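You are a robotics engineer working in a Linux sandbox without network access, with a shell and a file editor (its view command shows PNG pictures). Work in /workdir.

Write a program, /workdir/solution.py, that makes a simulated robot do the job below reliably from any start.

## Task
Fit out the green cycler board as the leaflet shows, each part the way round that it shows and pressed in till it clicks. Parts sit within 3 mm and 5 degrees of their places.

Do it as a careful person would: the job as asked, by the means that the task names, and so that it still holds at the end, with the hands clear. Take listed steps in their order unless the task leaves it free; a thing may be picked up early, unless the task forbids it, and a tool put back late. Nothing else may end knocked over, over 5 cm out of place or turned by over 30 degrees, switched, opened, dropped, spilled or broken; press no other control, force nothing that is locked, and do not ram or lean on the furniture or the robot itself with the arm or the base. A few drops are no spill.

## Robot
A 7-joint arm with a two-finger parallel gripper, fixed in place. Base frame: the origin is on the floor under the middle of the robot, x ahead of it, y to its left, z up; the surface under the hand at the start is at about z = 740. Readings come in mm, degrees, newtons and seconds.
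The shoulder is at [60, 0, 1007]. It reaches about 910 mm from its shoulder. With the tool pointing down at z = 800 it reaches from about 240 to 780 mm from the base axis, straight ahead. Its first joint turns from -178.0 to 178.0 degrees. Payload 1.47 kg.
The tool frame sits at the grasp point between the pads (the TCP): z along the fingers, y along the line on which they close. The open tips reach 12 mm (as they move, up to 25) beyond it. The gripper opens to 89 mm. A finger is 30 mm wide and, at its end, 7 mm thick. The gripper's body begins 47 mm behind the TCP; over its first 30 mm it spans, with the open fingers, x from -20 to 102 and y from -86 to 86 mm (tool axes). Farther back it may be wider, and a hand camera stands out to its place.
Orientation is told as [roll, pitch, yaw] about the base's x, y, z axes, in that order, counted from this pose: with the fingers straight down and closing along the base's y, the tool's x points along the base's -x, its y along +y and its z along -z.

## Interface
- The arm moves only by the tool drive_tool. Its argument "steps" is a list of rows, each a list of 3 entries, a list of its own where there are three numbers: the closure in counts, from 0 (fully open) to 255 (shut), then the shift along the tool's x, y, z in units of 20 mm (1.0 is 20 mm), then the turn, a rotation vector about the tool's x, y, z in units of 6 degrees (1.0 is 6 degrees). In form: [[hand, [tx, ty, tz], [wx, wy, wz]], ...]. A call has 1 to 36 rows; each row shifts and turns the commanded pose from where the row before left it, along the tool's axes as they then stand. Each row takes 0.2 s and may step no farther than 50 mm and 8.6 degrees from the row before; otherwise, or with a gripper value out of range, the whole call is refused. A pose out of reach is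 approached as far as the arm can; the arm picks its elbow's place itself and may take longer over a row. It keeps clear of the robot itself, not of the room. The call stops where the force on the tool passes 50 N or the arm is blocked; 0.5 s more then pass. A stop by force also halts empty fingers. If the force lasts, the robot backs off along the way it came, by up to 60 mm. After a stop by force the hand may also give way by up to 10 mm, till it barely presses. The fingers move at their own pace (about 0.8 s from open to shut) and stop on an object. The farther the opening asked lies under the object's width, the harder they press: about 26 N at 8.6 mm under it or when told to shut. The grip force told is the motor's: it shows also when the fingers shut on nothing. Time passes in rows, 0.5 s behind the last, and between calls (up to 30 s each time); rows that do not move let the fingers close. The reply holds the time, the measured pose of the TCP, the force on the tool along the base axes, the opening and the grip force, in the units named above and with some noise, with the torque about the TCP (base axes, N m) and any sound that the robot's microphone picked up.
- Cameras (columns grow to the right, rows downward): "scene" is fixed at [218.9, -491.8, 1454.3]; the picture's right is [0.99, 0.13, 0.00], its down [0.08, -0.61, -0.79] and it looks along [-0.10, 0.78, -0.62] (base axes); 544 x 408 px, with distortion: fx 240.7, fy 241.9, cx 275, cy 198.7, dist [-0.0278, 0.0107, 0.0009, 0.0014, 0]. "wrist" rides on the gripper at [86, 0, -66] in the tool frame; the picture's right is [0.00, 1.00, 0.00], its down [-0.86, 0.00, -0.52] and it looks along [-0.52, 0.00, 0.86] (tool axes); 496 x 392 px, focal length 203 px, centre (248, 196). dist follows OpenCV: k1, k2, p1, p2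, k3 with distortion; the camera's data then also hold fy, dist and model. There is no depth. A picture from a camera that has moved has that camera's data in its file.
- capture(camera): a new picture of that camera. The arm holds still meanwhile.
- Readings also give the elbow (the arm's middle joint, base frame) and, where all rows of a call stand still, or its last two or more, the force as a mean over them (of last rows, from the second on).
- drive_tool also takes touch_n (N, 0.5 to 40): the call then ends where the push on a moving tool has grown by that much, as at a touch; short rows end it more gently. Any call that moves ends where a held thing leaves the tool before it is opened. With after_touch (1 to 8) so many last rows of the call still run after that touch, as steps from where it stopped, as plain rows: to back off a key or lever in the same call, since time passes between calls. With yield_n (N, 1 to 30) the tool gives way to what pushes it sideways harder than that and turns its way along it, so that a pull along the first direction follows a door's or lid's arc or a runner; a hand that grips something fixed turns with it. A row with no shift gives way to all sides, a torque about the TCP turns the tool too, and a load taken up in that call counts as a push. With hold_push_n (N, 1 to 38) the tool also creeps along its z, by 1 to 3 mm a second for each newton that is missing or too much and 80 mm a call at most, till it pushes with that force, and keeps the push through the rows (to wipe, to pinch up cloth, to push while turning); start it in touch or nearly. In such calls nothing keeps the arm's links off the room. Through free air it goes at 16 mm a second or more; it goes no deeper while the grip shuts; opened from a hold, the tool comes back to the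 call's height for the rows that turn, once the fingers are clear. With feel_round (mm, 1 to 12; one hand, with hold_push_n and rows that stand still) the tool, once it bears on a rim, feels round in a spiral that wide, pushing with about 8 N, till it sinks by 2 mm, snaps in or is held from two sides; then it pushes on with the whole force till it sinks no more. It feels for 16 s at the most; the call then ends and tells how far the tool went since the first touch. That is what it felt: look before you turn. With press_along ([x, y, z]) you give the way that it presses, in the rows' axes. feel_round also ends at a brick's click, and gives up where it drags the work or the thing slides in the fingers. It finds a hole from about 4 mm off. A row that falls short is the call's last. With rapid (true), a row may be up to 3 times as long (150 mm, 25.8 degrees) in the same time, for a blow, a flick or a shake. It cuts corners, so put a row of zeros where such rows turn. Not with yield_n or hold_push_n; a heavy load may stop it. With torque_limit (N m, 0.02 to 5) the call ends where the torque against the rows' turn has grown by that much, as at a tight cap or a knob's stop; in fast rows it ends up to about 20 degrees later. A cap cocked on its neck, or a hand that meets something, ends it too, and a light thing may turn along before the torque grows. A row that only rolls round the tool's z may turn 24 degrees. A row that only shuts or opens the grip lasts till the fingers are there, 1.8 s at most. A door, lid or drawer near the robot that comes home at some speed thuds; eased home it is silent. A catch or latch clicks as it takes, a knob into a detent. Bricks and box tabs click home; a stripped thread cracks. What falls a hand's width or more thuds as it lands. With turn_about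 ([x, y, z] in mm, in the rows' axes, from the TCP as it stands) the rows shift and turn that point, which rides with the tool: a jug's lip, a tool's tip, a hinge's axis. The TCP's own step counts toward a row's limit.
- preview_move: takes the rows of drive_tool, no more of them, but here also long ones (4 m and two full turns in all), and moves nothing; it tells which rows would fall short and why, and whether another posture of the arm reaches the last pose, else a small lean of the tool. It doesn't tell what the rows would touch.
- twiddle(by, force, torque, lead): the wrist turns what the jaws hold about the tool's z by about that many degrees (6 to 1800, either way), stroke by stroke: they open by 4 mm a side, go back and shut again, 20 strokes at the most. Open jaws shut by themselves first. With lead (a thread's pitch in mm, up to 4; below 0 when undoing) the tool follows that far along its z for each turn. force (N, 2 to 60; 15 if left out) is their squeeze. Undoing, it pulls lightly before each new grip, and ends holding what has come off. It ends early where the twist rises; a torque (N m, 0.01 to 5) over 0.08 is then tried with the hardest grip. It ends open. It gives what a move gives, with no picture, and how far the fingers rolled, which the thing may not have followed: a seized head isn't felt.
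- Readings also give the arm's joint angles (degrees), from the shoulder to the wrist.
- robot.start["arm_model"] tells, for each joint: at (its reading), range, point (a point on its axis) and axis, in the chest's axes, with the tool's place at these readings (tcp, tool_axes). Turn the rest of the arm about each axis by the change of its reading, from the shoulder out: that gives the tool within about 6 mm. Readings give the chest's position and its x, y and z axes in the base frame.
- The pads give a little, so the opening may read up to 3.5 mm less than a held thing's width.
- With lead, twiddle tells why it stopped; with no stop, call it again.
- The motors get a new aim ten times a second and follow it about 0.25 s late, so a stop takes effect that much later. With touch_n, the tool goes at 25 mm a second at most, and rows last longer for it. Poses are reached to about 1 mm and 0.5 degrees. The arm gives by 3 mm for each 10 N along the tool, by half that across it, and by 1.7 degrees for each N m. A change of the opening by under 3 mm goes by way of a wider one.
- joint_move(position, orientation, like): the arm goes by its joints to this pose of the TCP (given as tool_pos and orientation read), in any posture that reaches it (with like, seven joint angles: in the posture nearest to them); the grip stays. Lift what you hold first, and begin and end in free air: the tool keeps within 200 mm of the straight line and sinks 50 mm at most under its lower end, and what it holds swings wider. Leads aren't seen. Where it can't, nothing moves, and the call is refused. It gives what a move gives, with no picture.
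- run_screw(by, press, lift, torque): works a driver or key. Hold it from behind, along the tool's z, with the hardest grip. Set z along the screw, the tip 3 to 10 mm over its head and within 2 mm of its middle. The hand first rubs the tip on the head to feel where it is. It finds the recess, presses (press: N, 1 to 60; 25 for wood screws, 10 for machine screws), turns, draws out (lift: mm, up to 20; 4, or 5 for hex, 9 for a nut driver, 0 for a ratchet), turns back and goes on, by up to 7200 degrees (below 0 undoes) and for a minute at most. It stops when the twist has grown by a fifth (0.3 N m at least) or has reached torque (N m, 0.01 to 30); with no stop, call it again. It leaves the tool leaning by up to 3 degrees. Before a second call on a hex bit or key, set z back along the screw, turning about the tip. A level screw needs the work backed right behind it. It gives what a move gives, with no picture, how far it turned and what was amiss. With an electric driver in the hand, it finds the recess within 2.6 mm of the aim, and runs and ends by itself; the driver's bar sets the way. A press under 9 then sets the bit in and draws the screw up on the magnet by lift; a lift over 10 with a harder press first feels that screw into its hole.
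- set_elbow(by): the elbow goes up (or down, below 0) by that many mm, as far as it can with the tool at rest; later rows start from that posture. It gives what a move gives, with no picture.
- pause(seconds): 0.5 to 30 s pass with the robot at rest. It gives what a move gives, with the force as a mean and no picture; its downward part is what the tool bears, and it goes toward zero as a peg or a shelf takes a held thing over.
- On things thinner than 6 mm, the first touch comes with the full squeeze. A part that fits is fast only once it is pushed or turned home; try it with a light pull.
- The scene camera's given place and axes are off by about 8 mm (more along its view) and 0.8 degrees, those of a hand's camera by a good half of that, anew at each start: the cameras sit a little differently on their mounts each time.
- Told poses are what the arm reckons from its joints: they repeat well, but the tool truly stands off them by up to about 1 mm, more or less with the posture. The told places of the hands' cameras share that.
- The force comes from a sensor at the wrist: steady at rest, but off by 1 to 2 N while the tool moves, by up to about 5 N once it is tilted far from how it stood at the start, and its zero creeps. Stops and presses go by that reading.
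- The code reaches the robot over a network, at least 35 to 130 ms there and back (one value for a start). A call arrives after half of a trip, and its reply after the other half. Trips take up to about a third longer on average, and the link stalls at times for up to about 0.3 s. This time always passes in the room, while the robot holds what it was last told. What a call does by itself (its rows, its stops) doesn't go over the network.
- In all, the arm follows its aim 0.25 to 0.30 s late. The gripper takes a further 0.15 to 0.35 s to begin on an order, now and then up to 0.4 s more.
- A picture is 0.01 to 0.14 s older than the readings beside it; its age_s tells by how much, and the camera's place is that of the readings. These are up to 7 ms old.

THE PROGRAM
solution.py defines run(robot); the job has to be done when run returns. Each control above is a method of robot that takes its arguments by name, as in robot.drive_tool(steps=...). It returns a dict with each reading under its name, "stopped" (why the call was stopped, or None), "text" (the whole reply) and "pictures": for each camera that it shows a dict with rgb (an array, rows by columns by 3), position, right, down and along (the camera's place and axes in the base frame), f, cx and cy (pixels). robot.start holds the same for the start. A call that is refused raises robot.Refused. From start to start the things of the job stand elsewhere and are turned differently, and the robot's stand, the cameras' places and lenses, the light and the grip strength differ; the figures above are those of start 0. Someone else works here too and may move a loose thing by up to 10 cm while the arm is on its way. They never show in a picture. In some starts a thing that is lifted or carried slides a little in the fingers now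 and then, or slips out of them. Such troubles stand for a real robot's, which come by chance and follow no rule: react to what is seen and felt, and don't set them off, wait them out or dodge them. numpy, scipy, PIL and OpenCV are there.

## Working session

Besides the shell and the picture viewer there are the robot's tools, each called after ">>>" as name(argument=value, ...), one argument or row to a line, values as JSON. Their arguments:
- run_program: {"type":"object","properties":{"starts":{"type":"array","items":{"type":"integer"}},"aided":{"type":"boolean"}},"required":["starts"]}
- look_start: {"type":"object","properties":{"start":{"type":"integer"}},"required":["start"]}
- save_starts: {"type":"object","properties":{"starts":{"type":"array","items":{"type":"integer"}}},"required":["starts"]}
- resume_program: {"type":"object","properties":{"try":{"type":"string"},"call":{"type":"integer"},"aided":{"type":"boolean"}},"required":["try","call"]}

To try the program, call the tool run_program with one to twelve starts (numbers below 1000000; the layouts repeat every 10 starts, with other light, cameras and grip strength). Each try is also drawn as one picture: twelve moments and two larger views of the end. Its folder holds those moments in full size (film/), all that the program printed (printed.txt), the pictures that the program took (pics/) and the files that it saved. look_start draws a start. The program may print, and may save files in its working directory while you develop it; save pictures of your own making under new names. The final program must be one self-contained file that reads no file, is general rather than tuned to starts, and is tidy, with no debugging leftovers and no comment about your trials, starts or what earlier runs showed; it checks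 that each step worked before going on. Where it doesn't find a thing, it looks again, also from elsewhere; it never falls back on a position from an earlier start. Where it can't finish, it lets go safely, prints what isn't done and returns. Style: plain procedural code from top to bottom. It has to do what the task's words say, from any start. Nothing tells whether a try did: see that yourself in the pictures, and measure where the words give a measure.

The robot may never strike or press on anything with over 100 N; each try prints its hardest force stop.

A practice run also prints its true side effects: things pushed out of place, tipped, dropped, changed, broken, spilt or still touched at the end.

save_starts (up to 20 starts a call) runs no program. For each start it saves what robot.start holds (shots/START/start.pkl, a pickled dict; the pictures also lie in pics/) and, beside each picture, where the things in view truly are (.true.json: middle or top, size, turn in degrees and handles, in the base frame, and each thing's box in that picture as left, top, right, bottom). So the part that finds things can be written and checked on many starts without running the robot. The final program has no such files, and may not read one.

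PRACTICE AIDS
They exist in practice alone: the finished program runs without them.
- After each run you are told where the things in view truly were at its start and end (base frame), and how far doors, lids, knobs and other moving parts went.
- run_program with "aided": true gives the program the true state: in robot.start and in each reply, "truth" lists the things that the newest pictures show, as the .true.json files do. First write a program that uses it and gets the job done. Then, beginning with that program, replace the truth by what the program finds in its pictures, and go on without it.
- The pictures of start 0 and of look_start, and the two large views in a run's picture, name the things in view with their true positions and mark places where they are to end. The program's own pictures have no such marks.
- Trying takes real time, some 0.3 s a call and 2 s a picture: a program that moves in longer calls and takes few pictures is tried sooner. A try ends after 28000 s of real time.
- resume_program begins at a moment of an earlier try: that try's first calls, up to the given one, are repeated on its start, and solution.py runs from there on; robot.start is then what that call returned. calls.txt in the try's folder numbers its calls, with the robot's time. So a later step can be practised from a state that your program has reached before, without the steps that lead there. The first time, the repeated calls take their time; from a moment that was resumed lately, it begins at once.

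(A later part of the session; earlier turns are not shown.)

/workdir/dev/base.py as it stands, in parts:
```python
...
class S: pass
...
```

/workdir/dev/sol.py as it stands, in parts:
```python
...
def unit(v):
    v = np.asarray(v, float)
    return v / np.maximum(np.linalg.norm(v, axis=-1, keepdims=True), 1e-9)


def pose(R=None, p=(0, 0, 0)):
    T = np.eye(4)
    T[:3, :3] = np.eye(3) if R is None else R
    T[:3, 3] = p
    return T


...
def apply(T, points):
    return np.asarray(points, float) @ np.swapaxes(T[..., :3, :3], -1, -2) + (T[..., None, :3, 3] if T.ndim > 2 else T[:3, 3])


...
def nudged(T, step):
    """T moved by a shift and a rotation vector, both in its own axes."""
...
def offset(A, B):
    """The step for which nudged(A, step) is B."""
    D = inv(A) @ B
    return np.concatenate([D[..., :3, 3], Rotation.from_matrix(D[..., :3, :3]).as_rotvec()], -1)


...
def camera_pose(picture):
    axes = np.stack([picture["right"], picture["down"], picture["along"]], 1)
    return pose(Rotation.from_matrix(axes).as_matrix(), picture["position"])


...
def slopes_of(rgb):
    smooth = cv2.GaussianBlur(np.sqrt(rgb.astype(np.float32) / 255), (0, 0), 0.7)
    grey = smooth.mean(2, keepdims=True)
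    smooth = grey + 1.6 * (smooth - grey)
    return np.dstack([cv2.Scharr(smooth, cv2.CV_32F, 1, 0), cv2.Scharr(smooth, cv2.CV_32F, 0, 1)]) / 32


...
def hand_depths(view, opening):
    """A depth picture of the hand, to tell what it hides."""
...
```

```bash
cd /workdir; for f in src/*.py; do echo "#### $f"; cat $f; done
```

```text
#### src/a_shapes.py
"""Fits out the cycler board: finds the parts with the hand camera, stands them up where needed and presses them home.

Poses are 4 x 4 matrices in mm. The board's frame has x to the right, y to the back and z = 0 on the bench.
A part's frame has the same axes when the part is fitted, and its origin in the face that it sits on.
"""
from types import SimpleNamespace

import cv2
import numpy as np
from scipy import ndimage
from scipy.optimize import least_squares
from scipy.spatial.transform import Rotation

UP = np.array([0.0, 0.0, 1.0])
S = SimpleNamespace()


# ---------------------------------------------------------------- poses

def unit(v):
    v = np.asarray(v, float)
    return v / np.maximum(np.linalg.norm(v, axis=-1, keepdims=True), 1e-9)


def pose(R=None, p=(0, 0, 0)):
    T = np.eye(4)
    T[:3, :3] = np.eye(3) if R is None else R
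    T[:3, 3] = p
    return T


def turn(axis, degrees):
    axis = np.eye(3)["xyz".index(axis)] if isinstance(axis, str) else unit(axis)
    return pose(Rotation.from_rotvec(axis * np.radians(degrees)).as_matrix())


def shift(x, y=0.0, z=0.0):
    return pose(p=x if np.ndim(x) else (x, y, z))


def inv(T):
    return np.linalg.inv(T)


def apply(T, points):
    return np.asarray(points, float) @ np.swapaxes(T[..., :3, :3], -1, -2) + (T[..., None, :3, 3] if T.ndim > 2 else T[:3, 3])


def angle_between(A, B):
    cosine = ((A[..., :3, :3] * B[..., :3, :3]).sum((-1, -2)) - 1) / 2
    return np.degrees(np.arccos(np.clip(cosine, -1, 1)))


def nudged(T, step):
    """T moved by a shift and a rotation vector, both in its own axes."""
    step = np.asarray(step, float)
    D = np.zeros(step.shape[:-1] + (4, 4))
    D[..., :3, :3] = Rotation.from_rotvec(step[..., 3:]).as_matrix()
    D[..., :3, 3] = step[..., :3]
    D[..., 3, 3] = 1
    return T @ D


def offset(A, B):
    """The step for which nudged(A, step) is B."""
    D = inv(A) @ B
    return np.concatenate([D[..., :3, 3], Rotation.from_matrix(D[..., :3, :3]).as_rotvec()], -1)


# ---------------------------------------------------------------- shapes

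def box(x, y, wide, deep, low, high, paint, kind="box"):
    """A block (or an upright cylinder, kind "round"); a flat one is a mark on the face that it lies in."""
    return SimpleNamespace(mid=np.array([x, y, (low + high) / 2]), half=np.array([wide, deep, high - low]) / 2, paint=paint, kind=kind)


def disc(x, y, across, low, high, paint):
    return box(x, y, across, across, low, high, paint, "round")


def spread(half, step):
    n = max(1, int(round(2 * half / step)))
    return ((np.arange(n) + 0.5) / n * 2 - 1) * half


def is_mark(piece):
    return piece.half.min() == 0


def outward(mark, body):
    k = int(np.argmin(mark.half))
    return np.eye(3)[k] * np.sign(mark.mid[k] - body.mid[k])


def edge_samples(pieces, step):
    """Rows of point, direction, the normals of the two faces that meet there, whether it shows only as an outline, and piece."""
    rows = []
    for n, b in enumerate(pieces):
        face = outward(b, pieces[0]) if is_mark(b) else None
        if b.kind == "round":
            for a in spread(np.pi, min(step / b.half[0], 0.8)):
                out, along = np.array([np.cos(a), np.sin(a), 0]), np.array([-np.sin(a), np.cos(a), 0])
                for s in (1, -1) if face is None else (0,):
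                    normals = (s * UP, out) if face is None else (face, face)
                    rows.append([*(b.mid + out * b.half + s * UP * b.half), *along, *normals[0], *normals[1], 0, n])
            for a in spread(np.pi, 0.2) if face is None else ():
                before, out, after = (np.array([np.cos(a + d), np.sin(a + d), 0]) for d in (-np.pi / 31, 0, np.pi / 31))
                rows += [[*(b.mid + out * b.half + z * UP), *UP, *before, *after, 1, n] for z in spread(b.half[2] - 1, step)]
            continue
        for k in range(3):
            e, u, v = np.roll(np.eye(3), -k, 0)
            if b.half[k] < 1.2:
                continue
            for su in (1, -1) if u @ b.half else (0,):
                for sv in (1, -1) if v @ b.half else (0,):
                    normals = (su * u, sv * v) if face is None else (face, face)
                    corner = b.mid + (su * u + sv * v) * b.half
                    rows += [[*(corner + t * e), *e, *normals[0], *normals[1], 0, n] for t in spread(b.half[k] - 0.8, step)]
    return np.array(rows)


def skin_samples(pieces, step):
    """Rows of point, normal, area, face number and piece, over all outer faces."""
    rows = []
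    for n, b in enumerate(pieces):
        if is_mark(b):
            continue
        for k in (2,) if b.kind == "round" else range(3):
            e, u, v = np.roll(np.eye(3), -k, 0)
            us, vs = spread(u @ b.half, step), spread(v @ b.half, step)
            area = 4 * (u @ b.half) * (v @ b.half) / len(us) / len(vs)
            rows += [[*(b.mid + s * e * b.half + i * u + j * v), *(s * e), area, n * 20 + 2 * k + (s > 0), n]
                     for s in (1, -1) for i in us for j in vs if b.kind == "box" or np.hypot(i, j) < b.half[0]]
        for a in spread(np.pi, step / b.half[0]) if b.kind == "round" else ():
            out = np.array([np.cos(a), np.sin(a), 0])
            rows += [[*(b.mid + out * b.half + z * UP), *out, step ** 2, n * 20 + 6 + int((a + np.pi) * 2), n] for z in spread(b.half[2], step)]
    rows = np.array(rows)
    for n, b in enumerate(pieces):
        if is_mark(b):
            d = np.abs(rows[:, :3] - b.mid)
            on = (d <= b.half + 0.01).all(1) & ((b.kind == "box") | (np.hypot(d[:, 0], d[:, 1]) < b.half[0]))
            rows[on, 8] = n
    return rows


def blocks_of(pieces, inner=False):
    """Middles and half sizes of the solid pieces; a cylinder counts as the block round it, or the one inside it."""
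    solid = [b for b in pieces if not is_mark(b)]
    return np.array([b.mid for b in solid]), np.array([b.half * ([0.7, 0.7, 1] if inner and b.kind == "round" else 1) for b in solid])


def model(pieces, step=2.5, **facts):
    edges = edge_samples(pieces, step)
    return SimpleNamespace(pieces=pieces, edges=edges, blocks=blocks_of(pieces), inner=blocks_of(pieces, True), **facts)
#### src/b_edges.py


# ---------------------------------------------------------------- cameras and edges

def camera_pose(picture):
    axes = np.stack([picture["right"], picture["down"], picture["along"]], 1)
    return pose(Rotation.from_matrix(axes).as_matrix(), picture["position"])


def project(view, points):
    """Pixel and depth of points that are given in the camera's axes."""
    depth = points[..., 2]
    return points[..., :2] / np.maximum(depth, 1e-3)[..., None] * view.f + view.centre, depth


def in_picture(view, pixels, depth, border=3):
    rows, columns = view.rgb.shape[:2]
    return (depth > 10) & (pixels.min(-1) > border) & (pixels[..., 0] < columns - 1 - border) & (pixels[..., 1] < rows - 1 - border)


def lookup(image, pixels):
    flat = np.clip(pixels.reshape(-1, 2), -9, 9999).astype(np.float32)
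    padded = np.concatenate([flat, np.zeros((1024 - len(flat) % 1024, 2), np.float32)]).reshape(-1, 1024, 2)
    found = cv2.remap(image, padded, None, cv2.INTER_LINEAR, borderMode=cv2.BORDER_REPLICATE)
    return found.reshape((-1,) + image.shape[2:])[:len(flat)].reshape(pixels.shape[:-1] + image.shape[2:])


def blocked(points, eye, mids, halves):
    """Whether the lines from the points to the eye pass through any of these blocks, all in one frame."""
    ray = (eye - points).astype(np.float32)
    ray[np.abs(ray) < 1e-4] = 1e-4
    scale, points = 1 / ray, points.astype(np.float32)
    start = 0.5 / np.sqrt((ray * ray).sum(-1))
    hit = np.zeros(ray.shape[:-1], bool)
    for mid, half in zip(np.float32(mids), np.float32(halves) - np.float32(0.1)):
        middle, reach = (mid - points) * scale, half * np.abs(scale)
        enter, leave = middle - reach, middle + reach
        enter = np.maximum(np.maximum(enter[..., 0], enter[..., 1]), np.maximum(enter[..., 2], start))
        hit |= enter < np.minimum(np.minimum(leave[..., 0], leave[..., 1]), np.minimum(leave[..., 2], 1))
    return hit


def edge_terms(view, shape, Ts, seen, reach):
    """For each pose in Ts and each edge sample: how many pixels off the picture's edge lies, its strength, and the slope of that
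    distance to a step of the pose."""
    E = shape.edges
    M = inv(view.cam) @ Ts
    which, sample = np.nonzero(seen)
    R = M[which, :3, :3]
    point = np.einsum("nij,nj->ni", R, E[sample, :3]) + M[which, :3, 3]
    pixel, depth = project(view, point)
    plane = np.cross(point, np.einsum("nij,nj->ni", R, E[sample, 3:6]))
    normal = unit(plane[:, :2])
    steps = np.arange(-reach - 1, reach + 1.5) * (1.0 if reach > 3 else 0.7)
    slopes = lookup(view.slopes, pixel[:, None] + steps[:, None] * normal[:, None])
    across = slopes[..., :3] * normal[:, None, :1] + slopes[..., 3:] * normal[:, None, 1:]
    strength = np.sqrt(np.maximum(2 * (across ** 2).sum(-1) - (slopes ** 2).sum(-1), 1e-9))
    inner = strength[:, 1:-1]
    peaks = np.where((inner >= strength[:, :-2]) & (inner >= strength[:, 2:]), inner / (inner + 0.03), 0)
    merit = peaks * np.exp(-0.5 * (steps[1:-1] / (0.8 * reach)) ** 2)
    best, rows = merit.argmax(1), np.arange(len(point))
    a, b, c = (strength[rows, best + k] for k in range(3))
    distance = steps[best + 1] + (steps[1] - steps[0]) * np.clip(0.5 * (c - a) / np.maximum(2 * b - a - c, 1e-6), -0.5, 0.5)
    pull = np.column_stack([normal, -(normal * point[:, :2]).sum(1) / depth]) * (view.f / depth)[:, None]
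    own = np.einsum("nji,nj->ni", R, pull)
    return SimpleNamespace(which=which, sample=sample, distance=distance, weight=peaks[rows, best], pixel=pixel, normal=normal,
                           slope=np.hstack([own, np.cross(E[sample, :3], own)]), camera_slope=-np.hstack([pull, np.cross(point, pull)]))


def unhidden(view, shape, Ts, points, screens):
    """Which of a shape's points, at each pose, lie in the picture with nothing in front of them."""
    eye = inv(Ts)[:, None, :3, :3] @ view.cam[:3, 3] + inv(Ts)[:, None, :3, 3]
    pixel, depth = project(view, apply(inv(view.cam) @ Ts, points))
    seen = in_picture(view, pixel, depth) & ~blocked(points[None], eye, *shape.inner)
    for T, mids, halves in screens:
        seen &= ~blocked(apply(inv(T) @ Ts, points), apply(inv(T), view.cam[:3, 3]), mids, halves)
    return seen & (lookup(view.hand, pixel) >= depth), unit(eye - points)


def edges_seen(view, shape, Ts, screens):
    E = shape.edges
    seen, toward = unhidden(view, shape, Ts, E[:, :3], screens)
    one, two = (toward * E[:, 6:9]).sum(-1), (toward * E[:, 9:12]).sum(-1)
    facing = np.where(E[:, 12] > 0, one * two < 0, np.maximum(one, two) > 0.12)
    return seen & facing & (np.abs((toward * E[:, 3:6]).sum(-1)) < 0.95)


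def slopes_of(rgb):
    smooth = cv2.GaussianBlur(np.sqrt(rgb.astype(np.float32) / 255), (0, 0), 0.7)
    grey = smooth.mean(2, keepdims=True)
    smooth = grey + 1.6 * (smooth - grey)
    return np.dstack([cv2.Scharr(smooth, cv2.CV_32F, 1, 0), cv2.Scharr(smooth, cv2.CV_32F, 0, 1)]) / 32


def refine(views, shape, Ts, screens, reaches, prior=None):
    """Moves each pose until the shape's edges lie on those in the views. prior is a pose and the weights of a step from it."""
    damping = np.diag([0.05] * 3 + [8.0] * 3)
    for n, reach in enumerate(reaches):
        if n % 3 == 0:
            seen = [edges_seen(view, shape, Ts, screens) for view in views]
        H, g = np.tile(damping * reach, (len(Ts), 1, 1)), np.zeros((len(Ts), 6))
        for view, mask in zip(views, seen):
            if mask.any():
                t = edge_terms(view, shape, Ts, mask, reach)
                weighted = t.slope * (t.weight ** 2 / (1 + (t.distance / (0.4 * reach)) ** 2) ** 2)[:, None]
                present, first = np.unique(t.which, return_index=True)
                H[present] += np.add.reduceat(weighted[:, :, None] * t.slope[:, None], first)
                g[present] += np.add.reduceat(weighted * t.distance[:, None], first)
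        if prior is not None:
            H += prior[1]
            g += offset(Ts, prior[0]) @ prior[1]
        Ts = nudged(Ts, np.linalg.solve(H, g[..., None])[..., 0])
    return Ts


def edge_support(views, shape, Ts, screens):
    """For each pose, how many of its edge samples are borne out by the views, and how many should show."""
    found, count = np.zeros(len(Ts)), np.zeros(len(Ts))
    for view in views:
        seen = edges_seen(view, shape, Ts, screens)
        if seen.any():
            t = edge_terms(view, shape, Ts, seen, 2)
            found += np.bincount(t.which, np.minimum(1, 1.5 * t.weight) * np.exp(-0.5 * (t.distance / 0.6) ** 2), len(Ts))
            count += seen.sum(1)
    return found, count
#### src/c_hand.py


# ---------------------------------------------------------------- the hand

def fingertip(opening):
    """How far the tips reach beyond the TCP: the fingers swing on 55 mm links."""
    return np.sqrt(55 ** 2 - (opening / 2 - 9) ** 2) - 29.9


def finger_hulls(opening):
    """Corner points, in the tool's frame, of convex pieces that make up the fingers, their links and the gripper's body."""
    y, z = opening / 2, fingertip(opening)
    outlines = [(15.5, [(y, z), (y + 7, z), (y + 7, z - 40), (y, z - 40)]),
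                (9, [(y + 7, z - 3), (y + 33, z - 58), (y + 26, z - 68), (y + 2, z - 44)]),
                (18, [(y + 3, z - 44), (y + 14, z - 38), (y + 34, z - 60), (42, -95), (12, -76)])]
    hulls = [np.array([(x, side * a, b) for x in (-wide, wide) for a, b in outline]) for side in (1, -1) for wide, outline in outlines]
    return hulls + [np.array([(x, a, b) for x in (-w, w) for a in (-d, d)]) for w, d, b in ((21, 36, -47),)]


def hand_depths(view, opening):
    """A depth picture of the hand, to tell what it hides."""
    depths = np.full(view.rgb.shape[:2], 1e6, np.float32)
    to_camera = inv(view.cam) @ view.tool
    for hull in finger_hulls(opening):
        pixel, depth = project(view, apply(to_camera, hull))
        outline = cv2.convexHull(np.int32(pixel.round()))
        if len(hull) == 4:
            depths[max(outline[..., 1].min(), 0):] = 1
        else:
            cv2.fillConvexPoly(depths, outline, float(depth.max()))
    return cv2.erode(depths, np.ones((9, 9), np.uint8))
#### src/d_board.py


# ---------------------------------------------------------------- the board

COLUMNS = (-125, -75, -25, 25)
HEIGHT_TRUST = 5


def board_pieces():
    pieces = [box(0.5, 0, 317, 166, 14.4, 16, "board"), box(0.5, 0, 333, 182, 0, 2, "steel")]
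    for x in COLUMNS:
        pieces += [box(x, 45, 31, 31, 16, 27, "black"), box(x, -8, 36, 15, 16, 28, "black"), box(x, -55, 26, 18, 16, 25.3, "white"),
                   box(x, -55, 18.5, 8, 25.3, 25.3, "black"), box(x, 54, 7.5, 2, 27, 27, "black")]
        pieces += [box(x + 8 * s, 42, 2, 7.5, 27, 27, "black") for s in (1, -1)]
        pieces += [box(x + 8.5 * s, -8, 9.2, 2.7, 28, 28, "black") for s in (1, -1)]
    pieces += [box(105, 47, 58, 36, 16, 24, "black"), box(105, -6, 50, 20, 16, 24.2, "white"), box(105, -6, 33, 3.3, 24.2, 24.2, "black")]
    for x in (80, 130):
        pieces += [box(x, -53, 16, 16, 16, 23.2, "steel"), disc(x, -53, 5.7, 23.2, 34, "steel")]
    return pieces


BOARD = model(board_pieces(), 3)
ROUGH_BOARD = model([b for b in board_pieces() if not is_mark(b) and b.kind == "box"], 7)


def from_above(view, points, image):
    """What a picture shows at these places in the room, and whether it shows them at all."""
    local = apply(inv(view.cam), points)
    if view.lens is not None:
        r2 = ((local[..., :2] / np.maximum(local[..., 2:], 1e-3)) ** 2).sum(-1, keepdims=True).clip(0, 4)
        local[..., :2] *= 1 + view.lens[0] * r2 + view.lens[1] * r2 ** 2
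    pixel, depth = project(view, local)
    return lookup(image, pixel), in_picture(view, pixel, depth) & (lookup(view.hand, pixel) >= depth)


def search_board(views, height, middle, span, cell):
    """The board's rough pose from its pattern of green, black and white, and the share of that pattern that was seen."""
    grid = np.arange(-span, span + 1, cell, dtype=float)
    points = np.dstack([*np.meshgrid(grid + middle[0], grid + middle[1]), np.full((len(grid),) * 2, height + 22.0)])
    total, count = np.zeros(points.shape[:2] + (2,), np.float32), np.zeros(points.shape[:2], np.float32)
    for view in views:
        rgb = np.log(view.rgb.astype(np.float32) + 8)
        green = np.clip((rgb[..., 1] - np.maximum(rgb[..., 0], rgb[..., 2]) - 0.16) / 0.1, -1, 1)
        light = np.clip((rgb.mean(2) - np.median(rgb.mean(2)) + 0.3) / 0.4, -1, 1) * (1 - green) / 2
        found, seen = from_above(view, points, np.dstack([green, light]))
        total += found * seen[..., None]
        count += seen
    total /= np.maximum(count, 1)[..., None]
    local = np.arange(-int(205 / cell), int(205 / cell) + 1) * float(cell)
    x, y = np.meshgrid(local, local)
    best = (-1, None)
    for yaw in np.arange(0, 360, 3.0):
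        u, v = apply(turn("z", -yaw), np.dstack([x, y, 0 * x])).transpose(2, 0, 1)[:2]
        pattern = np.zeros(x.shape + (2,), np.float32)
        pattern[(abs(u) < 182) & (abs(v) < 105), 0] = -1
        for b in ROUGH_BOARD.pieces[:1] + ROUGH_BOARD.pieces[2:]:
            inside = (abs(u - b.mid[0]) < b.half[0]) & (abs(v - b.mid[1]) < b.half[1])
            pattern[inside] = {"board": (1, 0), "black": (-1.5, -1.5)}.get(b.paint, (-1.5, 2))
        score = sum(cv2.filter2D(total[..., k], -1, pattern[..., k], borderType=cv2.BORDER_CONSTANT) for k in (0, 1)) / np.abs(pattern).sum()
        if score.max() > best[0]:
            row, column = np.unravel_index(score.argmax(), score.shape)
            best = (float(score.max()), shift(points[row, column] - 22 * UP) @ turn("z", yaw))
    return best[1], best[0]


def board_in_view(view, rough):
    """The board's pose by one picture alone, and the share of its edges that the picture bears out."""
    rough, _ = search_board([view], rough[2, 3], rough[:2, 3], 240, 3)
    toward = unit(view.cam[:3, 3] - rough[:3, 3])
    Ts = np.array([shift(toward * d) @ rough @ shift(x, y) for d in (-14, -7, 0, 7, 14) for x, y in ((0, 0), (4, 0), (-4, 0), (0, 4), (0, -4))])
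    Ts = refine([view], ROUGH_BOARD, Ts, [], [9, 9, 7, 5, 4, 3])
    found, count = edge_support([view], ROUGH_BOARD, Ts, [])
    Ts = refine([view], BOARD, Ts[[np.argmax(found)]], [], [3, 2, 2])
    found, count = edge_support([view], BOARD, Ts, [])
    return Ts[0], found[0] / max(count[0], 200)


def calibrate(views, boards, height):
    """The board's level pose, and the correction to the hand camera's told place, that agree with the board's pose in each view."""
    corners = np.array([(x, y, 22) for x in (-140, 140) for y in (-65, 65)], float)
    seen = [apply(inv(view.cam) @ T, corners) for view, T in zip(views, boards)]

    def unpack(x):
        return shift(x[:3]) @ turn("z", x[3]), nudged(np.eye(4), x[4:])

    def misfit(x):
        board, mount = unpack(x)
        gaps = [(apply(view.told @ mount, points) - apply(board, corners)).ravel() for view, points in zip(views, seen)]
        return np.concatenate(gaps + [x[4:7] / 20, x[7:] * 3, [(x[2] - height) / 5]])

    first = np.r_[boards[0][:3, 3], np.degrees(np.arctan2(boards[0][1, 0], boards[0][0, 0])), np.zeros(6)]
    board, mount = unpack(least_squares(misfit, first, loss="soft_l1", x_scale=[1] * 7 + [0.005] * 3).x)
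    free = [0, 1, 2, 5, 6, 7, 8, 9, 10, 11]
    for reach in (4, 3, 3, 2, 2, 2):
        H, g = np.eye(12) * 0.02, np.zeros(12)
        H[2, 2], g[2] = HEIGHT_TRUST, HEIGHT_TRUST * (height - board[2, 3])
        for view in views:
            view.cam = view.told @ mount
            t = edge_terms(view, BOARD, board[None], edges_seen(view, BOARD, board[None], []), reach)
            J = np.hstack([t.slope, t.camera_slope])
            weighted = J * (t.weight ** 2 / (1 + (t.distance / (0.4 * reach)) ** 2) ** 2)[:, None]
            H += weighted.T @ J
            g += weighted.T @ t.distance
        step = np.zeros(12)
        step[free] = np.linalg.solve(H[np.ix_(free, free)], g[free])
        board, mount = nudged(board, step[:6]), nudged(mount, step[6:])
    return board, mount
```

```bash
cd /workdir; for f in dev/base.py dev/kin.py dev/util.py dev/off.py; do echo "#### $f"; cat $f; done
```

```text
#### dev/base.py
import numpy as np, cv2, pickle
from scipy.spatial.transform import Rotation as Rot
R0=np.diag([-1.,1.,-1.])
def ori2R(o): return Rot.from_euler('xyz',o,degrees=True).as_matrix()@R0
def R2ori(R): return Rot.from_matrix(R@R0.T).as_euler('xyz',degrees=True)
def unit(v): v=np.asarray(v,float); return v/np.linalg.norm(v)
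CAM_P=np.array([86,0,-66.]); CAM_R=np.array([[0,1,0],[-0.8552,0,-0.5183],[-0.5183,0,0.8552]]).T
def tool_for_cam(eye,target,down):
    a=unit(np.array(target,float)-eye); r=unit(np.cross(down,a)); d=np.cross(a,r)
    Rc=np.stack([r,d,a],1); R=Rc@CAM_R.T
    return np.array(eye,float)-R@CAM_P,R
class S: pass
def init(robot):
    S.r=robot; S.last=robot.start; S.hand=0; S.p=np.array(S.last['tool_pos']); S.R=ori2R(S.last['orientation'])
def rows_to(p,R,step=45,ang=8):
    n=int(max(1,np.ceil(np.linalg.norm(p-S.p)/step),np.ceil(np.degrees(Rot.from_matrix(S.R.T@R).magnitude())/ang)))
    rv=Rot.from_matrix(S.R.T@R).as_rotvec()/n; rows=[]; Rc=S.R.copy()
    for i in range(n):
        rows.append([int(S.hand),list(Rc.T@(p-S.p)/n/20),list(np.degrees(rv)/6)]); Rc=Rc@Rot.from_rotvec(rv).as_matrix()
    return rows
def upd(r):
    S.last=r; S.p=np.array(r['tool_pos']); S.R=ori2R(r['orientation']); return r
def move(p,R,**k):
    rows=rows_to(np.array(p,float),R)
    for i in range(0,len(rows),36): r=upd(S.r.drive_tool(steps=rows[i:i+36],**k))
    return r
def jmove(p,R,**k):
    return upd(S.r.joint_move(position=[float(v) for v in p],orientation=[float(v) for v in R2ori(R)],**k))
#### dev/kin.py
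def skew(a):
    return np.array([[0,-a[2],a[1]],[a[2],0,-a[0]],[-a[1],a[0],0.]])
def arm_setup(start):
    m=start['arm_model']; C=np.array(start['chest axes']).T; c=np.array(start['chest position'])
    S.q0=np.radians(m['at']); S.lim=np.radians(m['range']); S.pt=np.array(m['point'])@C.T+c
    S.ax=np.array([unit(C@a) for a in m['axis']]); S.tcp0=C@m['tcp']+c
    S.Rt0=Rot.from_matrix(C@np.array(m['tool_axes']).T).as_matrix()
    S.K=np.array([skew(a) for a in S.ax]); S.K2=S.K@S.K
def fk(q):
    d=q-S.q0; n=len(q); R=np.tile(np.eye(3),(n,1,1)); t=np.zeros((n,3)); P=[];A=[]
    for j in range(7):
        p=R@S.pt[j]+t; P.append(p); A.append(R@S.ax[j])
        R=R@(np.eye(3)+np.sin(d[:,j])[:,None,None]*S.K[j]+(1-np.cos(d[:,j]))[:,None,None]*S.K2[j]); t=p-R@S.pt[j]
    return R@S.tcp0+t,R@S.Rt0,np.stack(P,1),np.stack(A,1)
def ik(p,R):
    az=np.arctan2(p[1],p[0]-60)
    seeds=np.array([[az+s*-.6,0.0,s,1.8,0,1.3,r] for s in (0,-.6,.6) for r in (-2.2,0,2.2)])
    q=seeds.copy(); lo,hi=S.lim[:,0]+.2,S.lim[:,1]-.2
    for it in range(60):
        t,Rq,P,A=fk(q)
        e=np.concatenate([(p-t)/300,Rot.from_matrix(R@Rq.transpose(0,2,1)).as_rotvec()],1)
        J=np.concatenate([np.cross(A,t[:,None]-P)/300,A],2).transpose(0,2,1)
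        Ji=J.transpose(0,2,1)@np.linalg.inv(J@J.transpose(0,2,1)+1e-3*np.eye(6))
        g=np.zeros_like(q)
        if it<45:
            g[:,2]=-.2*q[:,2]; g[:,0]=-.2*(q[:,0]-az)
        dq=(Ji@(e-(J@g[...,None])[...,0])[...,None])[...,0]+g
        q=np.clip(q+dq*np.minimum(1,.5/np.abs(dq).max(1,keepdims=True).clip(1e-9)),lo,hi)
    ok=np.linalg.norm(e,axis=1)<3e-3
    if not ok.any(): return None
    c=np.where(ok,(q[:,0]-az)**2+.3*q[:,2]**2+.2*q[:,4]**2,1e9)
    return q[np.argmin(c)]
def go(p,R):
    q=ik(np.array(p,float),R)
    if q is None: print('no ik',p); return None
    try: r=jmove(p,R,like=[float(v) for v in np.degrees(q)])
    except S.r.Refused as e:
        print('refused',np.round(p),e); return None

    return r
def look(cam='wrist'):
    r=upd(S.r.drive_tool(steps=[[int(S.hand),[0,0,0],[0,0,0]]]))
    c=S.r.capture(camera=cam); c['state']={k:v for k,v in r.items() if k not in('pictures','truth')}
    return c
#### dev/util.py
import sys; sys.path.insert(0,'/workdir/dev')
from base import *
np.set_printoptions(precision=2,suppress=True,linewidth=170)
def campose(c,he=np.zeros(6)):
    w=c['pictures']['wrist']; R=np.stack([w['right'],w['down'],w['along']],1); R=Rot.from_matrix(R).as_matrix()
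    return R@Rot.from_rotvec(he[3:]).as_matrix(), np.array(w['position'])+R@he[:3]
def proj(P,R,t,f=202.8):
    q=(P-t)@R; return q[...,:2]/q[...,2:]*f+np.array([248-.5,196-.5]),q[...,2]
def ortho(c,org,ax,ay,xr,yr,res,he=np.zeros(6)):
    R,t=campose(c,he); X,Y=np.meshgrid(np.arange(*xr,res),np.arange(yr[1],yr[0],-res))
    uv,d=proj(org+X[...,None]*ax+Y[...,None]*ay,R,t); uv[d<1]=-10
    return cv2.remap(c['pictures']['wrist']['rgb'],uv[...,0].astype('f4'),uv[...,1].astype('f4'),cv2.INTER_CUBIC)
def save(n,im): cv2.imwrite(f'/tmp/{n}.png',np.ascontiguousarray(im[:,:,::-1]))
def grid(ims,nc):
    ims=list(ims)
    while len(ims)%nc: ims.append(ims[0]*0)
    return np.vstack([np.hstack(ims[i:i+nc]) for i in range(0,len(ims),nc)])
def zoom(c,P,he=np.zeros(6),half=26,n=260,Rt=None):
    R,t=Rt if Rt else campose(c,he); a=unit(P-t); r=unit(np.cross(a,[0,0,1.])); d=np.cross(a,r)
    g=(np.arange(n)+.5-n/2)/n*2*half; X,Y=np.meshgrid(g,g)
    uv,dd=proj(P+X[...,None]*r+Y[...,None]*d,R,t)
    return cv2.remap(c['pictures']['wrist']['rgb'],uv[...,0].astype('f4'),uv[...,1].astype('f4'),cv2.INTER_CUBIC)
def gam(im,g=.7): return (255*(im/255.)**g).astype('u1')
#### dev/off.py
import sys,pickle,time; sys.path.insert(0,'/workdir/dev')
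from sol import *
import sol
np.set_printoptions(precision=2,suppress=True,linewidth=170)
def save(n,im): cv2.imwrite(f'/tmp/{n}.png',np.ascontiguousarray(im[:,:,::-1]))
def grid(ims,nc):
    ims=list(ims)
    while len(ims)%nc: ims.append(ims[0]*0)
    return np.vstack([np.hstack(ims[i:i+nc]) for i in range(0,len(ims),nc)])
def gam(im,g=.7): return (255*(im/255.)**g).astype('u1')
def tool_of(st): return pose(Rotation.from_euler('xyz',st['orientation'],degrees=True).as_matrix()@np.diag([-1.,1,-1]),st['tool_pos'])
def mkview(c,he=np.eye(4)):
    w=c['pictures']['wrist']; st=c.get('state',c)
    v=SimpleNamespace(rgb=w['rgb'],f=w['f'],centre=np.array([w['cx'],w['cy']])-.5,told=camera_pose(w),tool=tool_of(st),opening=st['opening'],tag=c.get('tag'),truth=c.get('truth'))
    v.lens=None; v.cam=v.told@he; v.slopes=slopes_of(v.rgb); v.hand=hand_depths(v,v.opening); return v
def zoomv(v,P,half=26,n=260,items=(),screens=()):
    t=v.cam[:3,3]; a=unit(P-t); r=unit(np.cross(a,[1e-3,0,1.])); d=np.cross(a,r); dist=np.linalg.norm(P-t)
    g=(np.arange(n)+.5-n/2)/n*2*half; X,Y=np.meshgrid(g,g)
    uv,dd=project(v,apply(inv(v.cam),P+X[...,None]*r+Y[...,None]*d))
    im=gam(cv2.remap(v.rgb,uv[...,0].astype('f4'),uv[...,1].astype('f4'),cv2.INTER_CUBIC))
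    for sh,T in items:
        s=edges_seen(v,sh,T[None],screens)[0]; Q=apply(T,sh.edges[s,:3])-t
        xy=np.c_[Q@r,Q@d]/(Q@a)[:,None]*dist/(2*half)*n+n/2-.5
        for p in xy: cv2.circle(im,tuple(int(k) for k in np.round(p*4)),4,(255,0,255),-1,cv2.LINE_AA,2)
    return im
def mkscene(c):
    w=c['pictures']['scene']; return SimpleNamespace(rgb=w['rgb'],f=w['f'],centre=np.array([w['cx'],w['cy']])-.5,cam=camera_pose(w),lens=w.get('dist'),hand=np.full(w['rgb'].shape[:2],1e6,'f4'))
def bpose(u,v,yaw=0): return turn('z',-45)@shift(u,v,740)@turn('z',yaw)
def show6(A,B): return offset(A,B)*[1,1,1,57.3,57.3,57.3]
def calib(V,rough):
    r=[board_in_view(v,rough) for v in V]; ok=[i for i,x in enumerate(r) if x[1]>.25]
    b,m=calibrate([V[i] for i in ok],[r[i][0] for i in ok],740); return b,m,np.array([x[1] for x in r])
```

View /workdir/start0/pics/000_scene.png

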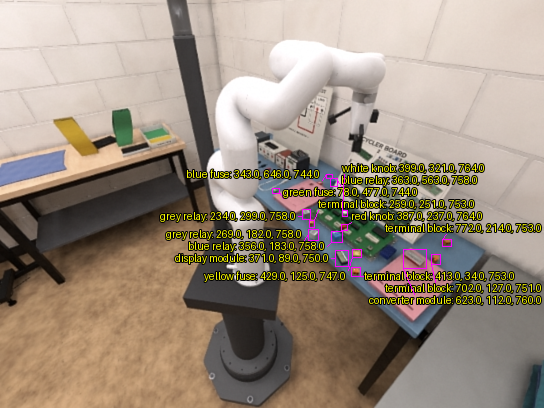

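View /workdir/start0/pics/000_wrist.png

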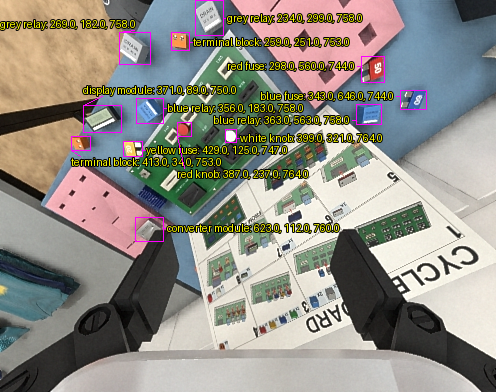

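```bash
cd /workdir; cat dev/dims2.py; ls runs; cat solution.py | tail -50
```

```text
from dims import *
pb=pickle.load(open('/tmp/pb.pkl','rb')); pb['plh']=2
def relay(p): return [box(0,0,p['w'],p['w'],0,p['h'],'b'),box(0,p['sy'],p['sw'],p['sd'],p['h'],p['h'],'w')]+[box(s*8,-3,p['t'],p['bw'],-p['l'],0,'g') for s in(1,-1)]+[box(0,9,p['bw'],p['t'],-p['l'],0,'g')]
def fuse(p): return [box(0,0,p['w'],p['d'],0,p['h'],'b')]+[box(s*p['bx'],0,p['bw'],p['t'],-p['l'],0,'g') for s in(1,-1)]
def term(p): return [box(0,0,p['w'],p['d'],0,p['h'],'b'),box(0,p['py'],p['pw'],p['pd'],-p['l'],0,'b')]+[box(s*p['hx'],-p['d']/2,p['hw'],0,p['h0'],p['h1'],'k') for s in(1,-1)]+[disc(s*p['sx'],p['sy'],p['sd'],p['h'],p['h'],'s') for s in(1,-1)]
def conv(p): return [box(0,0,p['w'],p['d'],0,p['h'],'b'),box(0,-p['d']/2,p['rw'],0,p['r0'],p['r1'],'r')]+[box(s*p['hx'],p['hy'],p['hw'],p['hw'],p['h'],p['h'],'k') for s in(1,-1)]
def disp(p): return [box(0,0,p['w'],p['d'],0,p['h'],'b'),box(0,p['ly'],p['lw'],p['ld'],p['h'],p['h'],'l'),box(0,p['sy'],p['sw'],p['sd'],p['h'],p['h'],'w')]
def knob(p): return [disc(0,0,p['d'],0,p['h'],'b')]
def sink(p): return [box(0,0,p['w'],p['d'],0,p['b'],'b')]+[box((i-5.5)*p['pitch'],0,p['t'],p['d'],p['b'],p['h'],'b') for i in range(12)]
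B=dict(board=board,relay=relay,fuse=fuse,term=term,conv=conv,disp=disp,knob=knob,sink=sink)
P=dict(board=pb,relay=dict(w=27,h=26,sy=-10,sw=22,sd=3.5,t=1.4,bw=6.3,l=10),fuse=dict(w=29,d=9,h=21,bx=8.5,bw=8,t=1.6,l=11),
 term=dict(w=22,d=17,h=17,py=0,pw=18,pd=7,l=8,hx=5,hw=6.5,h0=3.5,h1=11,sx=5,sy=3,sd=6),conv=dict(w=58,d=36,h=13,rw=50,r0=2,r1=11,hx=19,hy=0,hw=4),
 disp=dict(w=56,d=26,h=12.5,ly=3,lw=48,ld=15,sy=-9.5,sw=48,sd=4),knob=dict(d=20,h=17),sink=dict(w=56,d=34,b=4,pitch=4.95,t=1.5,h=17))
mid=dict(relay=8,fuse=5,term=4.5,conv=3,disp=3.5,knob=8.5,sink=5.5)
runs={};inst=[]
rng=np.random.default_rng(0)
for s,tg in ((9,[('relay',(375,136,753),90),('conv',(442,105,754),11),('disp',(517,59,754),39),('knob',(577,91,750),90),('term',(307,194,753),0),('fuse',(254,248,744),90),('term',(658,-108,748),90)]),(7,[('conv',(443,64,750),0),('term',(359,152,751),90),('relay',(128,459,758),0),('relay',(110,354,758),0),('sink',(672,-79,753),None)])):
    V=[mkview(c) for c in pickle.load(open(f'runs/005_start{s}/out.pkl','rb'))]
    cal=pickle.load(open('dev/cal.pkl','rb')); runs[s]=cal[s][1]; ib=['board',cal[s][0],s,[v for v in V if v.tag==-1]]
    joint({'board':board},{'board':pb},[ib],runs,3,reach=lambda it:2,fixed=[('board',k) for k in pb])
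    print(offset(bpose(0,0),ib[1])*[1,1,1,57.3,57.3,57.3],offset(np.eye(4),runs[s])*[1,1,1,57.3,57.3,57.3]); inst.append(ib)
    for v in V: v.cam=v.told@runs[s]; v.hand=hand_depths(v,v.opening)
    for i,(k,c,tilt) in enumerate(tg):
        vs=[v for v in V if v.tag==i]; M=model(B[k](P[k]),3.5)
        if tilt is None: tilt=[t['tilt'] for t in vs[0].truth if t['name']=='heat sink'][0]
        if tilt==0: Ts=[turn('z',a) for a in range(0,360,10)]
        else: Ts=[turn('z',a)@turn('x',tilt)@turn('z',b) for a in range(0,360,15) for b in (range(0,360,90) if tilt==90 else range(-a,360-a,15))]
        Ts=shift(np.array(c,float))@np.array(Ts)@shift(0,0,-mid[k])
        if len(Ts)>100:
            Ts=refine(vs[::2],M,Ts,[],[8,8]); f,n=edge_support(vs[::2],M,Ts,[]); Ts=Ts[np.argsort(-f/n)[:60]]
        Ts=refine(vs,M,Ts,[],[8,8,6,4,3,2]); Ts=refine(vs,M,np.array([T@shift(rng.normal(size=3)*1.2) for T in Ts[np.argsort(-np.divide(*edge_support(vs,M,Ts,[])))[:4]] for _ in range(8)]),[],[4,4,3,2,2]); f,n=edge_support(vs,M,Ts,[]); T=Ts[np.argmax(f/n)]
        print(k,(f/n).max().round(2),apply(T,[0,0,mid[k]])-c); inst.append([k,T,s,vs])
M=joint(B,P,inst,runs,14,reach=lambda it:5 if it<6 else 2,fixed=[('board',k) for k in pb]+[('fuse','t'),('fuse','d'),('disp','w'),('disp','d'),('conv','w'),('conv','d')])
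for k in P:
    if k!='board': print(k,{a:round(float(b),1) for a,b in P[k].items()})
ims=[]
for k,T,s,vs in inst:
    if k!='board':
        print(k,apply(T,[0,0,0]),T[:3,2]); ims+=[zoomv(v,apply(T,[0,0,mid[k]]),half=36 if k in('conv','disp','sink') else 24,items=[(M[k],T)]) for v in (vs[1],vs[4])]
save('a',grid(ims,6)); pickle.dump(([(k,T,s) for k,T,s,vs in inst],runs),open('dev/inst.pkl','wb'))
002_start0
003_start10
004_start20
004_start21
004_start22
004_start23
004_start24
004_start25
004_start26
004_start27
004_start28
004_start29
005_start7
005_start9
006_start0
    for it in range(60):
        t,Rq,P,A=fk(q)
        e=np.concatenate([(p-t)/300,Rot.from_matrix(R@Rq.transpose(0,2,1)).as_rotvec()],1)
        J=np.concatenate([np.cross(A,t[:,None]-P)/300,A],2).transpose(0,2,1)
        Ji=J.transpose(0,2,1)@np.linalg.inv(J@J.transpose(0,2,1)+1e-3*np.eye(6))
        g=np.zeros_like(q)
        if it<45:
            g[:,2]=-.2*q[:,2]; g[:,0]=-.2*(q[:,0]-az)
        dq=(Ji@(e-(J@g[...,None])[...,0])[...,None])[...,0]+g
        q=np.clip(q+dq*np.minimum(1,.5/np.abs(dq).max(1,keepdims=True).clip(1e-9)),lo,hi)
    ok=np.linalg.norm(e,axis=1)<3e-3
    if not ok.any(): return None
    c=np.where(ok,(q[:,0]-az)**2+.3*q[:,2]**2+.2*q[:,4]**2,1e9)
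    return q[np.argmin(c)]
def go(p,R):
    q=ik(np.array(p,float),R)
    if q is None: print('no ik',p); return None
    try: r=jmove(p,R,like=[float(v) for v in np.degrees(q)])
    except S.r.Refused as e:
        print('refused',np.round(p),e); return None

    return r
def look(cam='wrist'):
    r=upd(S.r.drive_tool(steps=[[int(S.hand),[0,0,0],[0,0,0]]]))
    c=S.r.capture(camera=cam); c['state']={k:v for k,v in r.items() if k not in('pictures','truth')}
    return c
def run(robot):
    init(robot); arm_setup(robot.start)
    np.set_printoptions(precision=2,suppress=True,linewidth=170)
    v=unit([1,1,0]); u=unit([1,-1,0]); z=np.array([0,0,1.])
    R=ori2R([0,0,-135]); p=u*140+v*345+z*880
    go(p,R)
    def d(rows,**k):
        r=upd(robot.drive_tool(steps=rows,**k)); print(round(r['t'],1),R.T@(S.p-p),np.degrees(Rot.from_matrix(R.T@S.R).as_rotvec()),r['ft_force'],r['opening'],r['stopped']); return r
    Z=[0,[0,0,0],[0,0,0]]
    d([Z]);d([Z]*3)
    print('small');
    for i in range(4): d([[0,[.015,0,0],[0,0,0]],Z])
    for i in range(3): d([[0,[0,-.05,0],[0,0,0]],Z])
    for i in range(2): d([[0,[0,0,0],[0,0,.1]],Z])
    print('big'); d([[0,[1,0,0],[0,0,0]]]); d([Z]); d([[0,[-1,0,0],[0,0,0]],Z]); d([Z])
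    out=[]
    for h in (50,100,130,160,190,220,255):
        r=robot.drive_tool(steps=[[h,[0,0,0],[0,0,0]]]); out.append((h,r['opening'],round(r['t'],1)))
    print(out)
    d([[255,[0,0,2],[0,0,0]]]*2+[[255,[0,0,1],[0,0,0]]])
    r=d([[255,[0,0,.1],[0,0,0]]]*12,touch_n=3); print(r['text'])
    Z[0]=255
    d([Z]*3); d([[255,[0,0,.05],[0,0,0]],Z,Z,Z]); d([[255,[0,0,.05],[0,0,0]],Z,Z,Z]); d([[255,[0,0,-1],[0,0,0]],Z])
    print(robot.preview_move(steps=[[255,[0,0,-30],[0,0,0]]]))
```

```bash
cd /workdir; cat > src/e_arm.py <<'EOF'


# ---------------------------------------------------------------- the arm

FINGERS_DOWN = np.diag([-1.0, 1.0, -1.0])
COUNTS, OPENINGS = (255, 220, 190, 160, 130, 100, 50, 0), (0, 11.9, 22.7, 32.8, 43.9, 54, 72, 88.9)


def read_arm(start):
    arm, chest = start["arm_model"], pose(np.array(start["chest axes"]).T, start["chest position"])
    axes = unit(np.array(arm["axis"]) @ chest[:3, :3].T)
    tool = chest @ pose(Rotation.from_matrix(np.array(arm["tool_axes"]).T).as_matrix(), arm["tcp"])
    return SimpleNamespace(at=np.radians(arm["at"]), range=np.radians(arm["range"]), points=apply(chest, arm["point"]), axes=axes,
                           cross=np.cross(np.eye(3), axes[:, None]), tool=tool)


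def forward(joints):
    """For each row of joint angles: the tool's pose, and a point and the direction of each joint's axis."""
    arm = S.arm
    T, points, axes = np.tile(np.eye(4), (len(joints), 1, 1)), [], []
    for k, change in enumerate((joints - arm.at).T[:, :, None, None]):
        points.append(T[:, :3, :3] @ arm.points[k] + T[:, :3, 3])
        axes.append(T[:, :3, :3] @ arm.axes[k])
        T[:, :3, :3] = T[:, :3, :3] @ (np.eye(3) + np.sin(change) * arm.cross[k] + (1 - np.cos(change)) * (arm.cross[k] @ arm.cross[k]))
        T[:, :3, 3] = points[-1] - T[:, :3, :3] @ arm.points[k]
    return T @ arm.tool, np.stack(points, 1), np.stack(axes, 1)


def solve_joints(tools, joints, rounds=40):
    """Joint angles near the given ones that reach the tool poses with the elbow up, and whether they do."""
    bearing = np.arctan2(tools[:, 1, 3] - S.arm.points[0, 1], tools[:, 0, 3] - S.arm.points[0, 0])
    for n in range(rounds):
        reached, points, axes = forward(joints)
        turned = Rotation.from_matrix(tools[:, :3, :3] @ reached[:, :3, :3].transpose(0, 2, 1)).as_rotvec()
        error = np.hstack([(tools - reached)[:, :3, 3] / 300, turned])
        J = np.concatenate([np.cross(axes, reached[:, None, :3, 3] - points) / 300, axes], 2)
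        wish = np.zeros_like(joints)
        if n < rounds - 8:
            wish[:, 0], wish[:, 2] = 0.2 * (bearing - joints[:, 0]), -0.2 * joints[:, 2]
        rest = error[..., None] - J.transpose(0, 2, 1) @ wish[..., None]
        step = wish + (J @ np.linalg.solve(J.transpose(0, 2, 1) @ J + 1e-3 * np.eye(6), rest))[..., 0]
        step *= 0.5 / np.maximum(np.abs(step).max(1, keepdims=True), 0.5)
        joints = np.clip(joints + step, S.arm.range[:, 0] + 0.12, S.arm.range[:, 1] - 0.12)
    return joints, np.linalg.norm(error, axis=1) < 2e-3


def postures(tools):
    """A plain posture for each tool pose, and whether there is one."""
    bearing = np.arctan2(tools[:, 1, 3] - S.arm.points[0, 1], tools[:, 0, 3] - S.arm.points[0, 0])
    seeds = np.array([[[b, 0, 0, 1.6, 0, 1.4, roll] for roll in (-1.8, 1.8)] for b in bearing])
    joints, good = solve_joints(np.repeat(tools, 2, 0), seeds.reshape(-1, 7))
    strain = (joints[:, 0] - np.repeat(bearing, 2)) ** 2 + 0.3 * joints[:, 2] ** 2 + 0.2 * joints[:, 4] ** 2
    best = np.where(good, strain, np.inf).reshape(-1, 2).argmin(1) + 2 * np.arange(len(tools))
    return joints[best], good[best]


def take_reading(reply):
    S.tool = pose(Rotation.from_euler("xyz", reply["orientation"], degrees=True).as_matrix() @ FINGERS_DOWN, reply["tool_pos"])
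    S.joints, S.opening, S.force = np.radians(reply["joint angles"]), reply["opening"], np.array(reply["ft_force"])
    return reply


def rows_through(goals, stride):
    rows, here = [], S.tool
    for goal in goals:
        whole = offset(here, goal)
        n = int(max(1, np.ceil(np.linalg.norm(whole[:3]) / stride), np.ceil(np.degrees(np.linalg.norm(whole[3:])) / 8)))
        between = nudged(here, np.arange(n + 1)[:, None] / n * whole)
        rows += [[S.closure, (step[:3] / 20).tolist(), (np.degrees(step[3:]) / 6).tolist()] for step in offset(between[:-1], between[1:])]
        here = goal
    return rows


def still(count):
    return [[S.closure, [0, 0, 0], [0, 0, 0]]] * count


def drive(rows, **options):
    for first in range(0, len(rows), 36):
        reply = take_reading(S.robot.drive_tool(steps=rows[first:first + 36], **options))
        if reply["stopped"]:
            break
    return reply


def move(*goals, stride=30, **options):
    """Takes the tool through these poses on straight lines."""
    return drive(rows_through(goals, stride) + still(1), **options)


def settle(goal, within=0.3):
    """Takes out what is left between the tool and a pose that it has all but reached."""
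    for _ in range(4):
        left = offset(S.tool, goal)
        if np.linalg.norm(left[:3]) < within and np.degrees(np.linalg.norm(left[3:])) < within:
            break
        move(goal)


def set_opening(width):
    S.closure = int(round(np.interp(width, OPENINGS, COUNTS)))
    drive(still(1))
    return drive(still(2))


def swing(goal, joints):
    angles = Rotation.from_matrix(goal[:3, :3] @ FINGERS_DOWN).as_euler("xyz", degrees=True)
    return take_reading(S.robot.joint_move(position=goal[:3, 3].tolist(), orientation=angles.tolist(), like=np.degrees(joints).tolist()))


def photograph():
    drive(still(1))
    picture = S.robot.capture(camera="wrist")["pictures"]["wrist"]
    return view_of(picture)


def view_of(picture):
    view = SimpleNamespace(rgb=picture["rgb"], f=picture["f"], centre=np.array([picture["cx"], picture["cy"]]) - 0.5, lens=None,
                           told=camera_pose(picture), tool=S.tool, opening=S.opening)
    view.cam = view.told @ S.mount
    view.hand, view.slopes = hand_depths(view, S.opening), slopes_of(view.rgb)
    return view
EOF
cat > dev/exp_head.py <<'EOF'

import pickle
np.set_printoptions(precision=2,suppress=True,linewidth=170)
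OUT=[]
def init(robot,mount=np.eye(4)):
    S.robot=robot; S.closure=0; S.mount=mount; S.arm=read_arm(robot.start); take_reading(robot.start)
def go(T):
    q,ok=postures(T[None])
    if not ok[0]: print('no ik',T[:3,3]); return
    return swing(T,q[0])
def snap(tag=None):
    r=drive(still(1)); c=S.robot.capture(camera='wrist'); c['state']={k:v for k,v in r.items() if k not in('pictures','truth')}; c['tag']=tag; OUT.append(c); return c
def dump(): pickle.dump(OUT,open('out.pkl','wb'))
def extra(r):
    return ' | '.join(l for l in r['text'].split('\n') if not any(l.startswith(k) for k in ('t:','tool_pos','orientation','ft_','opening','finger_force','joint angles','elbow','chest')))
EOF
python - <<'EOF'
import pickle,numpy as np
np.set_printoptions(precision=2,suppress=True)
d=pickle.load(open('/workdir/dev/inst2.pkl','rb'))
for x in d[0] if isinstance(d,tuple) else d: print(x[0],x[2],x[1][:3,3],x[1][:3,1],x[1][:3,2])
cal=pickle.load(open('/workdir/dev/cal.pkl','rb')); print(cal[7])
EOF
cat runs/006_start0/printed.txt | tail -22; ls shots/7 shots/7/pics
```

```text
17.0 [ 1.06 -3.1  -0.1 ] [0.2 0.  1. ] [0.2, 0.3, 0.0] 88.9 None
[(50, 72.0, 18.3), (100, 54.0, 19.5), (130, 43.9, 20.7), (160, 32.8, 21.8), (190, 22.7, 22.8), (220, 11.9, 24.1), (255, 0.0, 25.2)]
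26.4 [ 1.13 -3.46 99.5 ] [ 0.3 -0.2  1. ] [0.1, 0.2, 0.2] 0.0 None
29.0 [  1.41  -3.32 115.7 ] [0.2 0.  1. ] [0.1, 0.2, 0.5] 0.0 stopped in row 10: the force on the tool changed by as much as was asked; the commanded pose now lies on the row's line, as far along as the tool got
t: 29.0
tool_pos: [341.6, 148.3, 764.3]
orientation: [-0.2, 0.0, -136.0]
ft_force: [0.1, 0.2, 0.5]
ft_torque: [-0.03, 0.0, 0.01]
opening: 0.0
finger_force: 21.0
joint angles: [26.0, -1.5, 1.7, 160.0, 0.7, 21.7, -16.9]
elbow: [99.0, 20.9, 1301.0]
joints allow a turn about the tool's z of: [190.0, -160.0]
chest position: [-0.0, 0.2, 1007.1]
chest axes: [[1.0, 0.0, 0.0], [0.0, 1.0, 0.0], [0.0, 0.0, 1.0]]
stopped in row 10: the force on the tool changed by as much as was asked; the commanded pose now lies on the row's line, as far along as the tool got
30.2 [  1.27  -3.32 115.7 ] [0.2 0.  1. ] [0.2, 0.2, 0.3] 0.0 None
31.5 [  1.27  -3.32 115.7 ] [0.2 0.  1. ] [-0.9, -0.3, 3.0] 0.0 None
32.9 [  1.27  -3.32 115.7 ] [0.2 0.  1. ] [-1.8, -0.9, 5.8] 0.0 None
33.9 [ 0.99 -3.03 98.  ] [0.3 0.  1. ] [-0.1, 0.2, -0.1] 0.0 None
{'stopped': None, 'text': 'would fall short: row 1 (row 1: the arm is stretched; short by 20.0 mm and 0.0 degrees; no clear posture reaches the last pose from here; it does with the tool turned by [21.0, -22.0, 0.0] degrees about the base axes)', 'would fall short': 'row 1 (row 1: the arm is stretched; short by 20.0 mm and 0.0 degrees; no clear posture reaches the last pose from here; it does with the tool turned by [21.0, -22.0, 0.0] degrees about the base axes)', 'pictures': {}}
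shots/7:
pics
start.pkl

shots/7/pics:
000_scene.json
000_scene.png
000_scene.true.json
000_wrist.json
000_wrist.png
000_wrist.true.jsonTraceback (most recent call last):
  File "<stdin>", line 4, in <module>
TypeError: 'int' object is not subscriptable
```

>>> look_start(
  start=7,
)

```text
t: 0.0
tool_pos: [315.2, 396.4, 1074.3]
orientation: [0.0, 0.0, -0.1]
ft_force: [0.0, 0.0, 0.0]
ft_torque: [0.0, 0.0, 0.0]
opening: 88.8
finger_force: 0.0
joint angles: [56.0, -1.5, 1.2, 101.0, 0.1, 80.5, -122.7]
elbow: [83.9, 38.0, 1300.8]
chest position: [0.1, 0.1, 1007.0]
chest axes: [[1.0, 0.0, 0.0], [0.0, 1.0, 0.0], [0.0, 0.0, 1.0]]
pictures: runs/007_start7/pics/000_scene.png, runs/007_start7/pics/000_wrist.png
```

```bash
cd /workdir; python - <<'EOF'
import pickle,numpy as np
np.set_printoptions(precision=2,suppress=True)
d=pickle.load(open('/workdir/dev/inst2.pkl','rb'))
for x in d[0] if isinstance(d,tuple) else d: print([ (y[:3,3],y[:3,1],y[:3,2]) if hasattr(y,'shape') else y for y in x])
cal=pickle.load(open('/workdir/dev/cal.pkl','rb')); print(cal[7])
EOF
```

```text
Traceback (most recent call last):
  File "<stdin>", line 4, in <module>
TypeError: 'int' object is not iterable
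```

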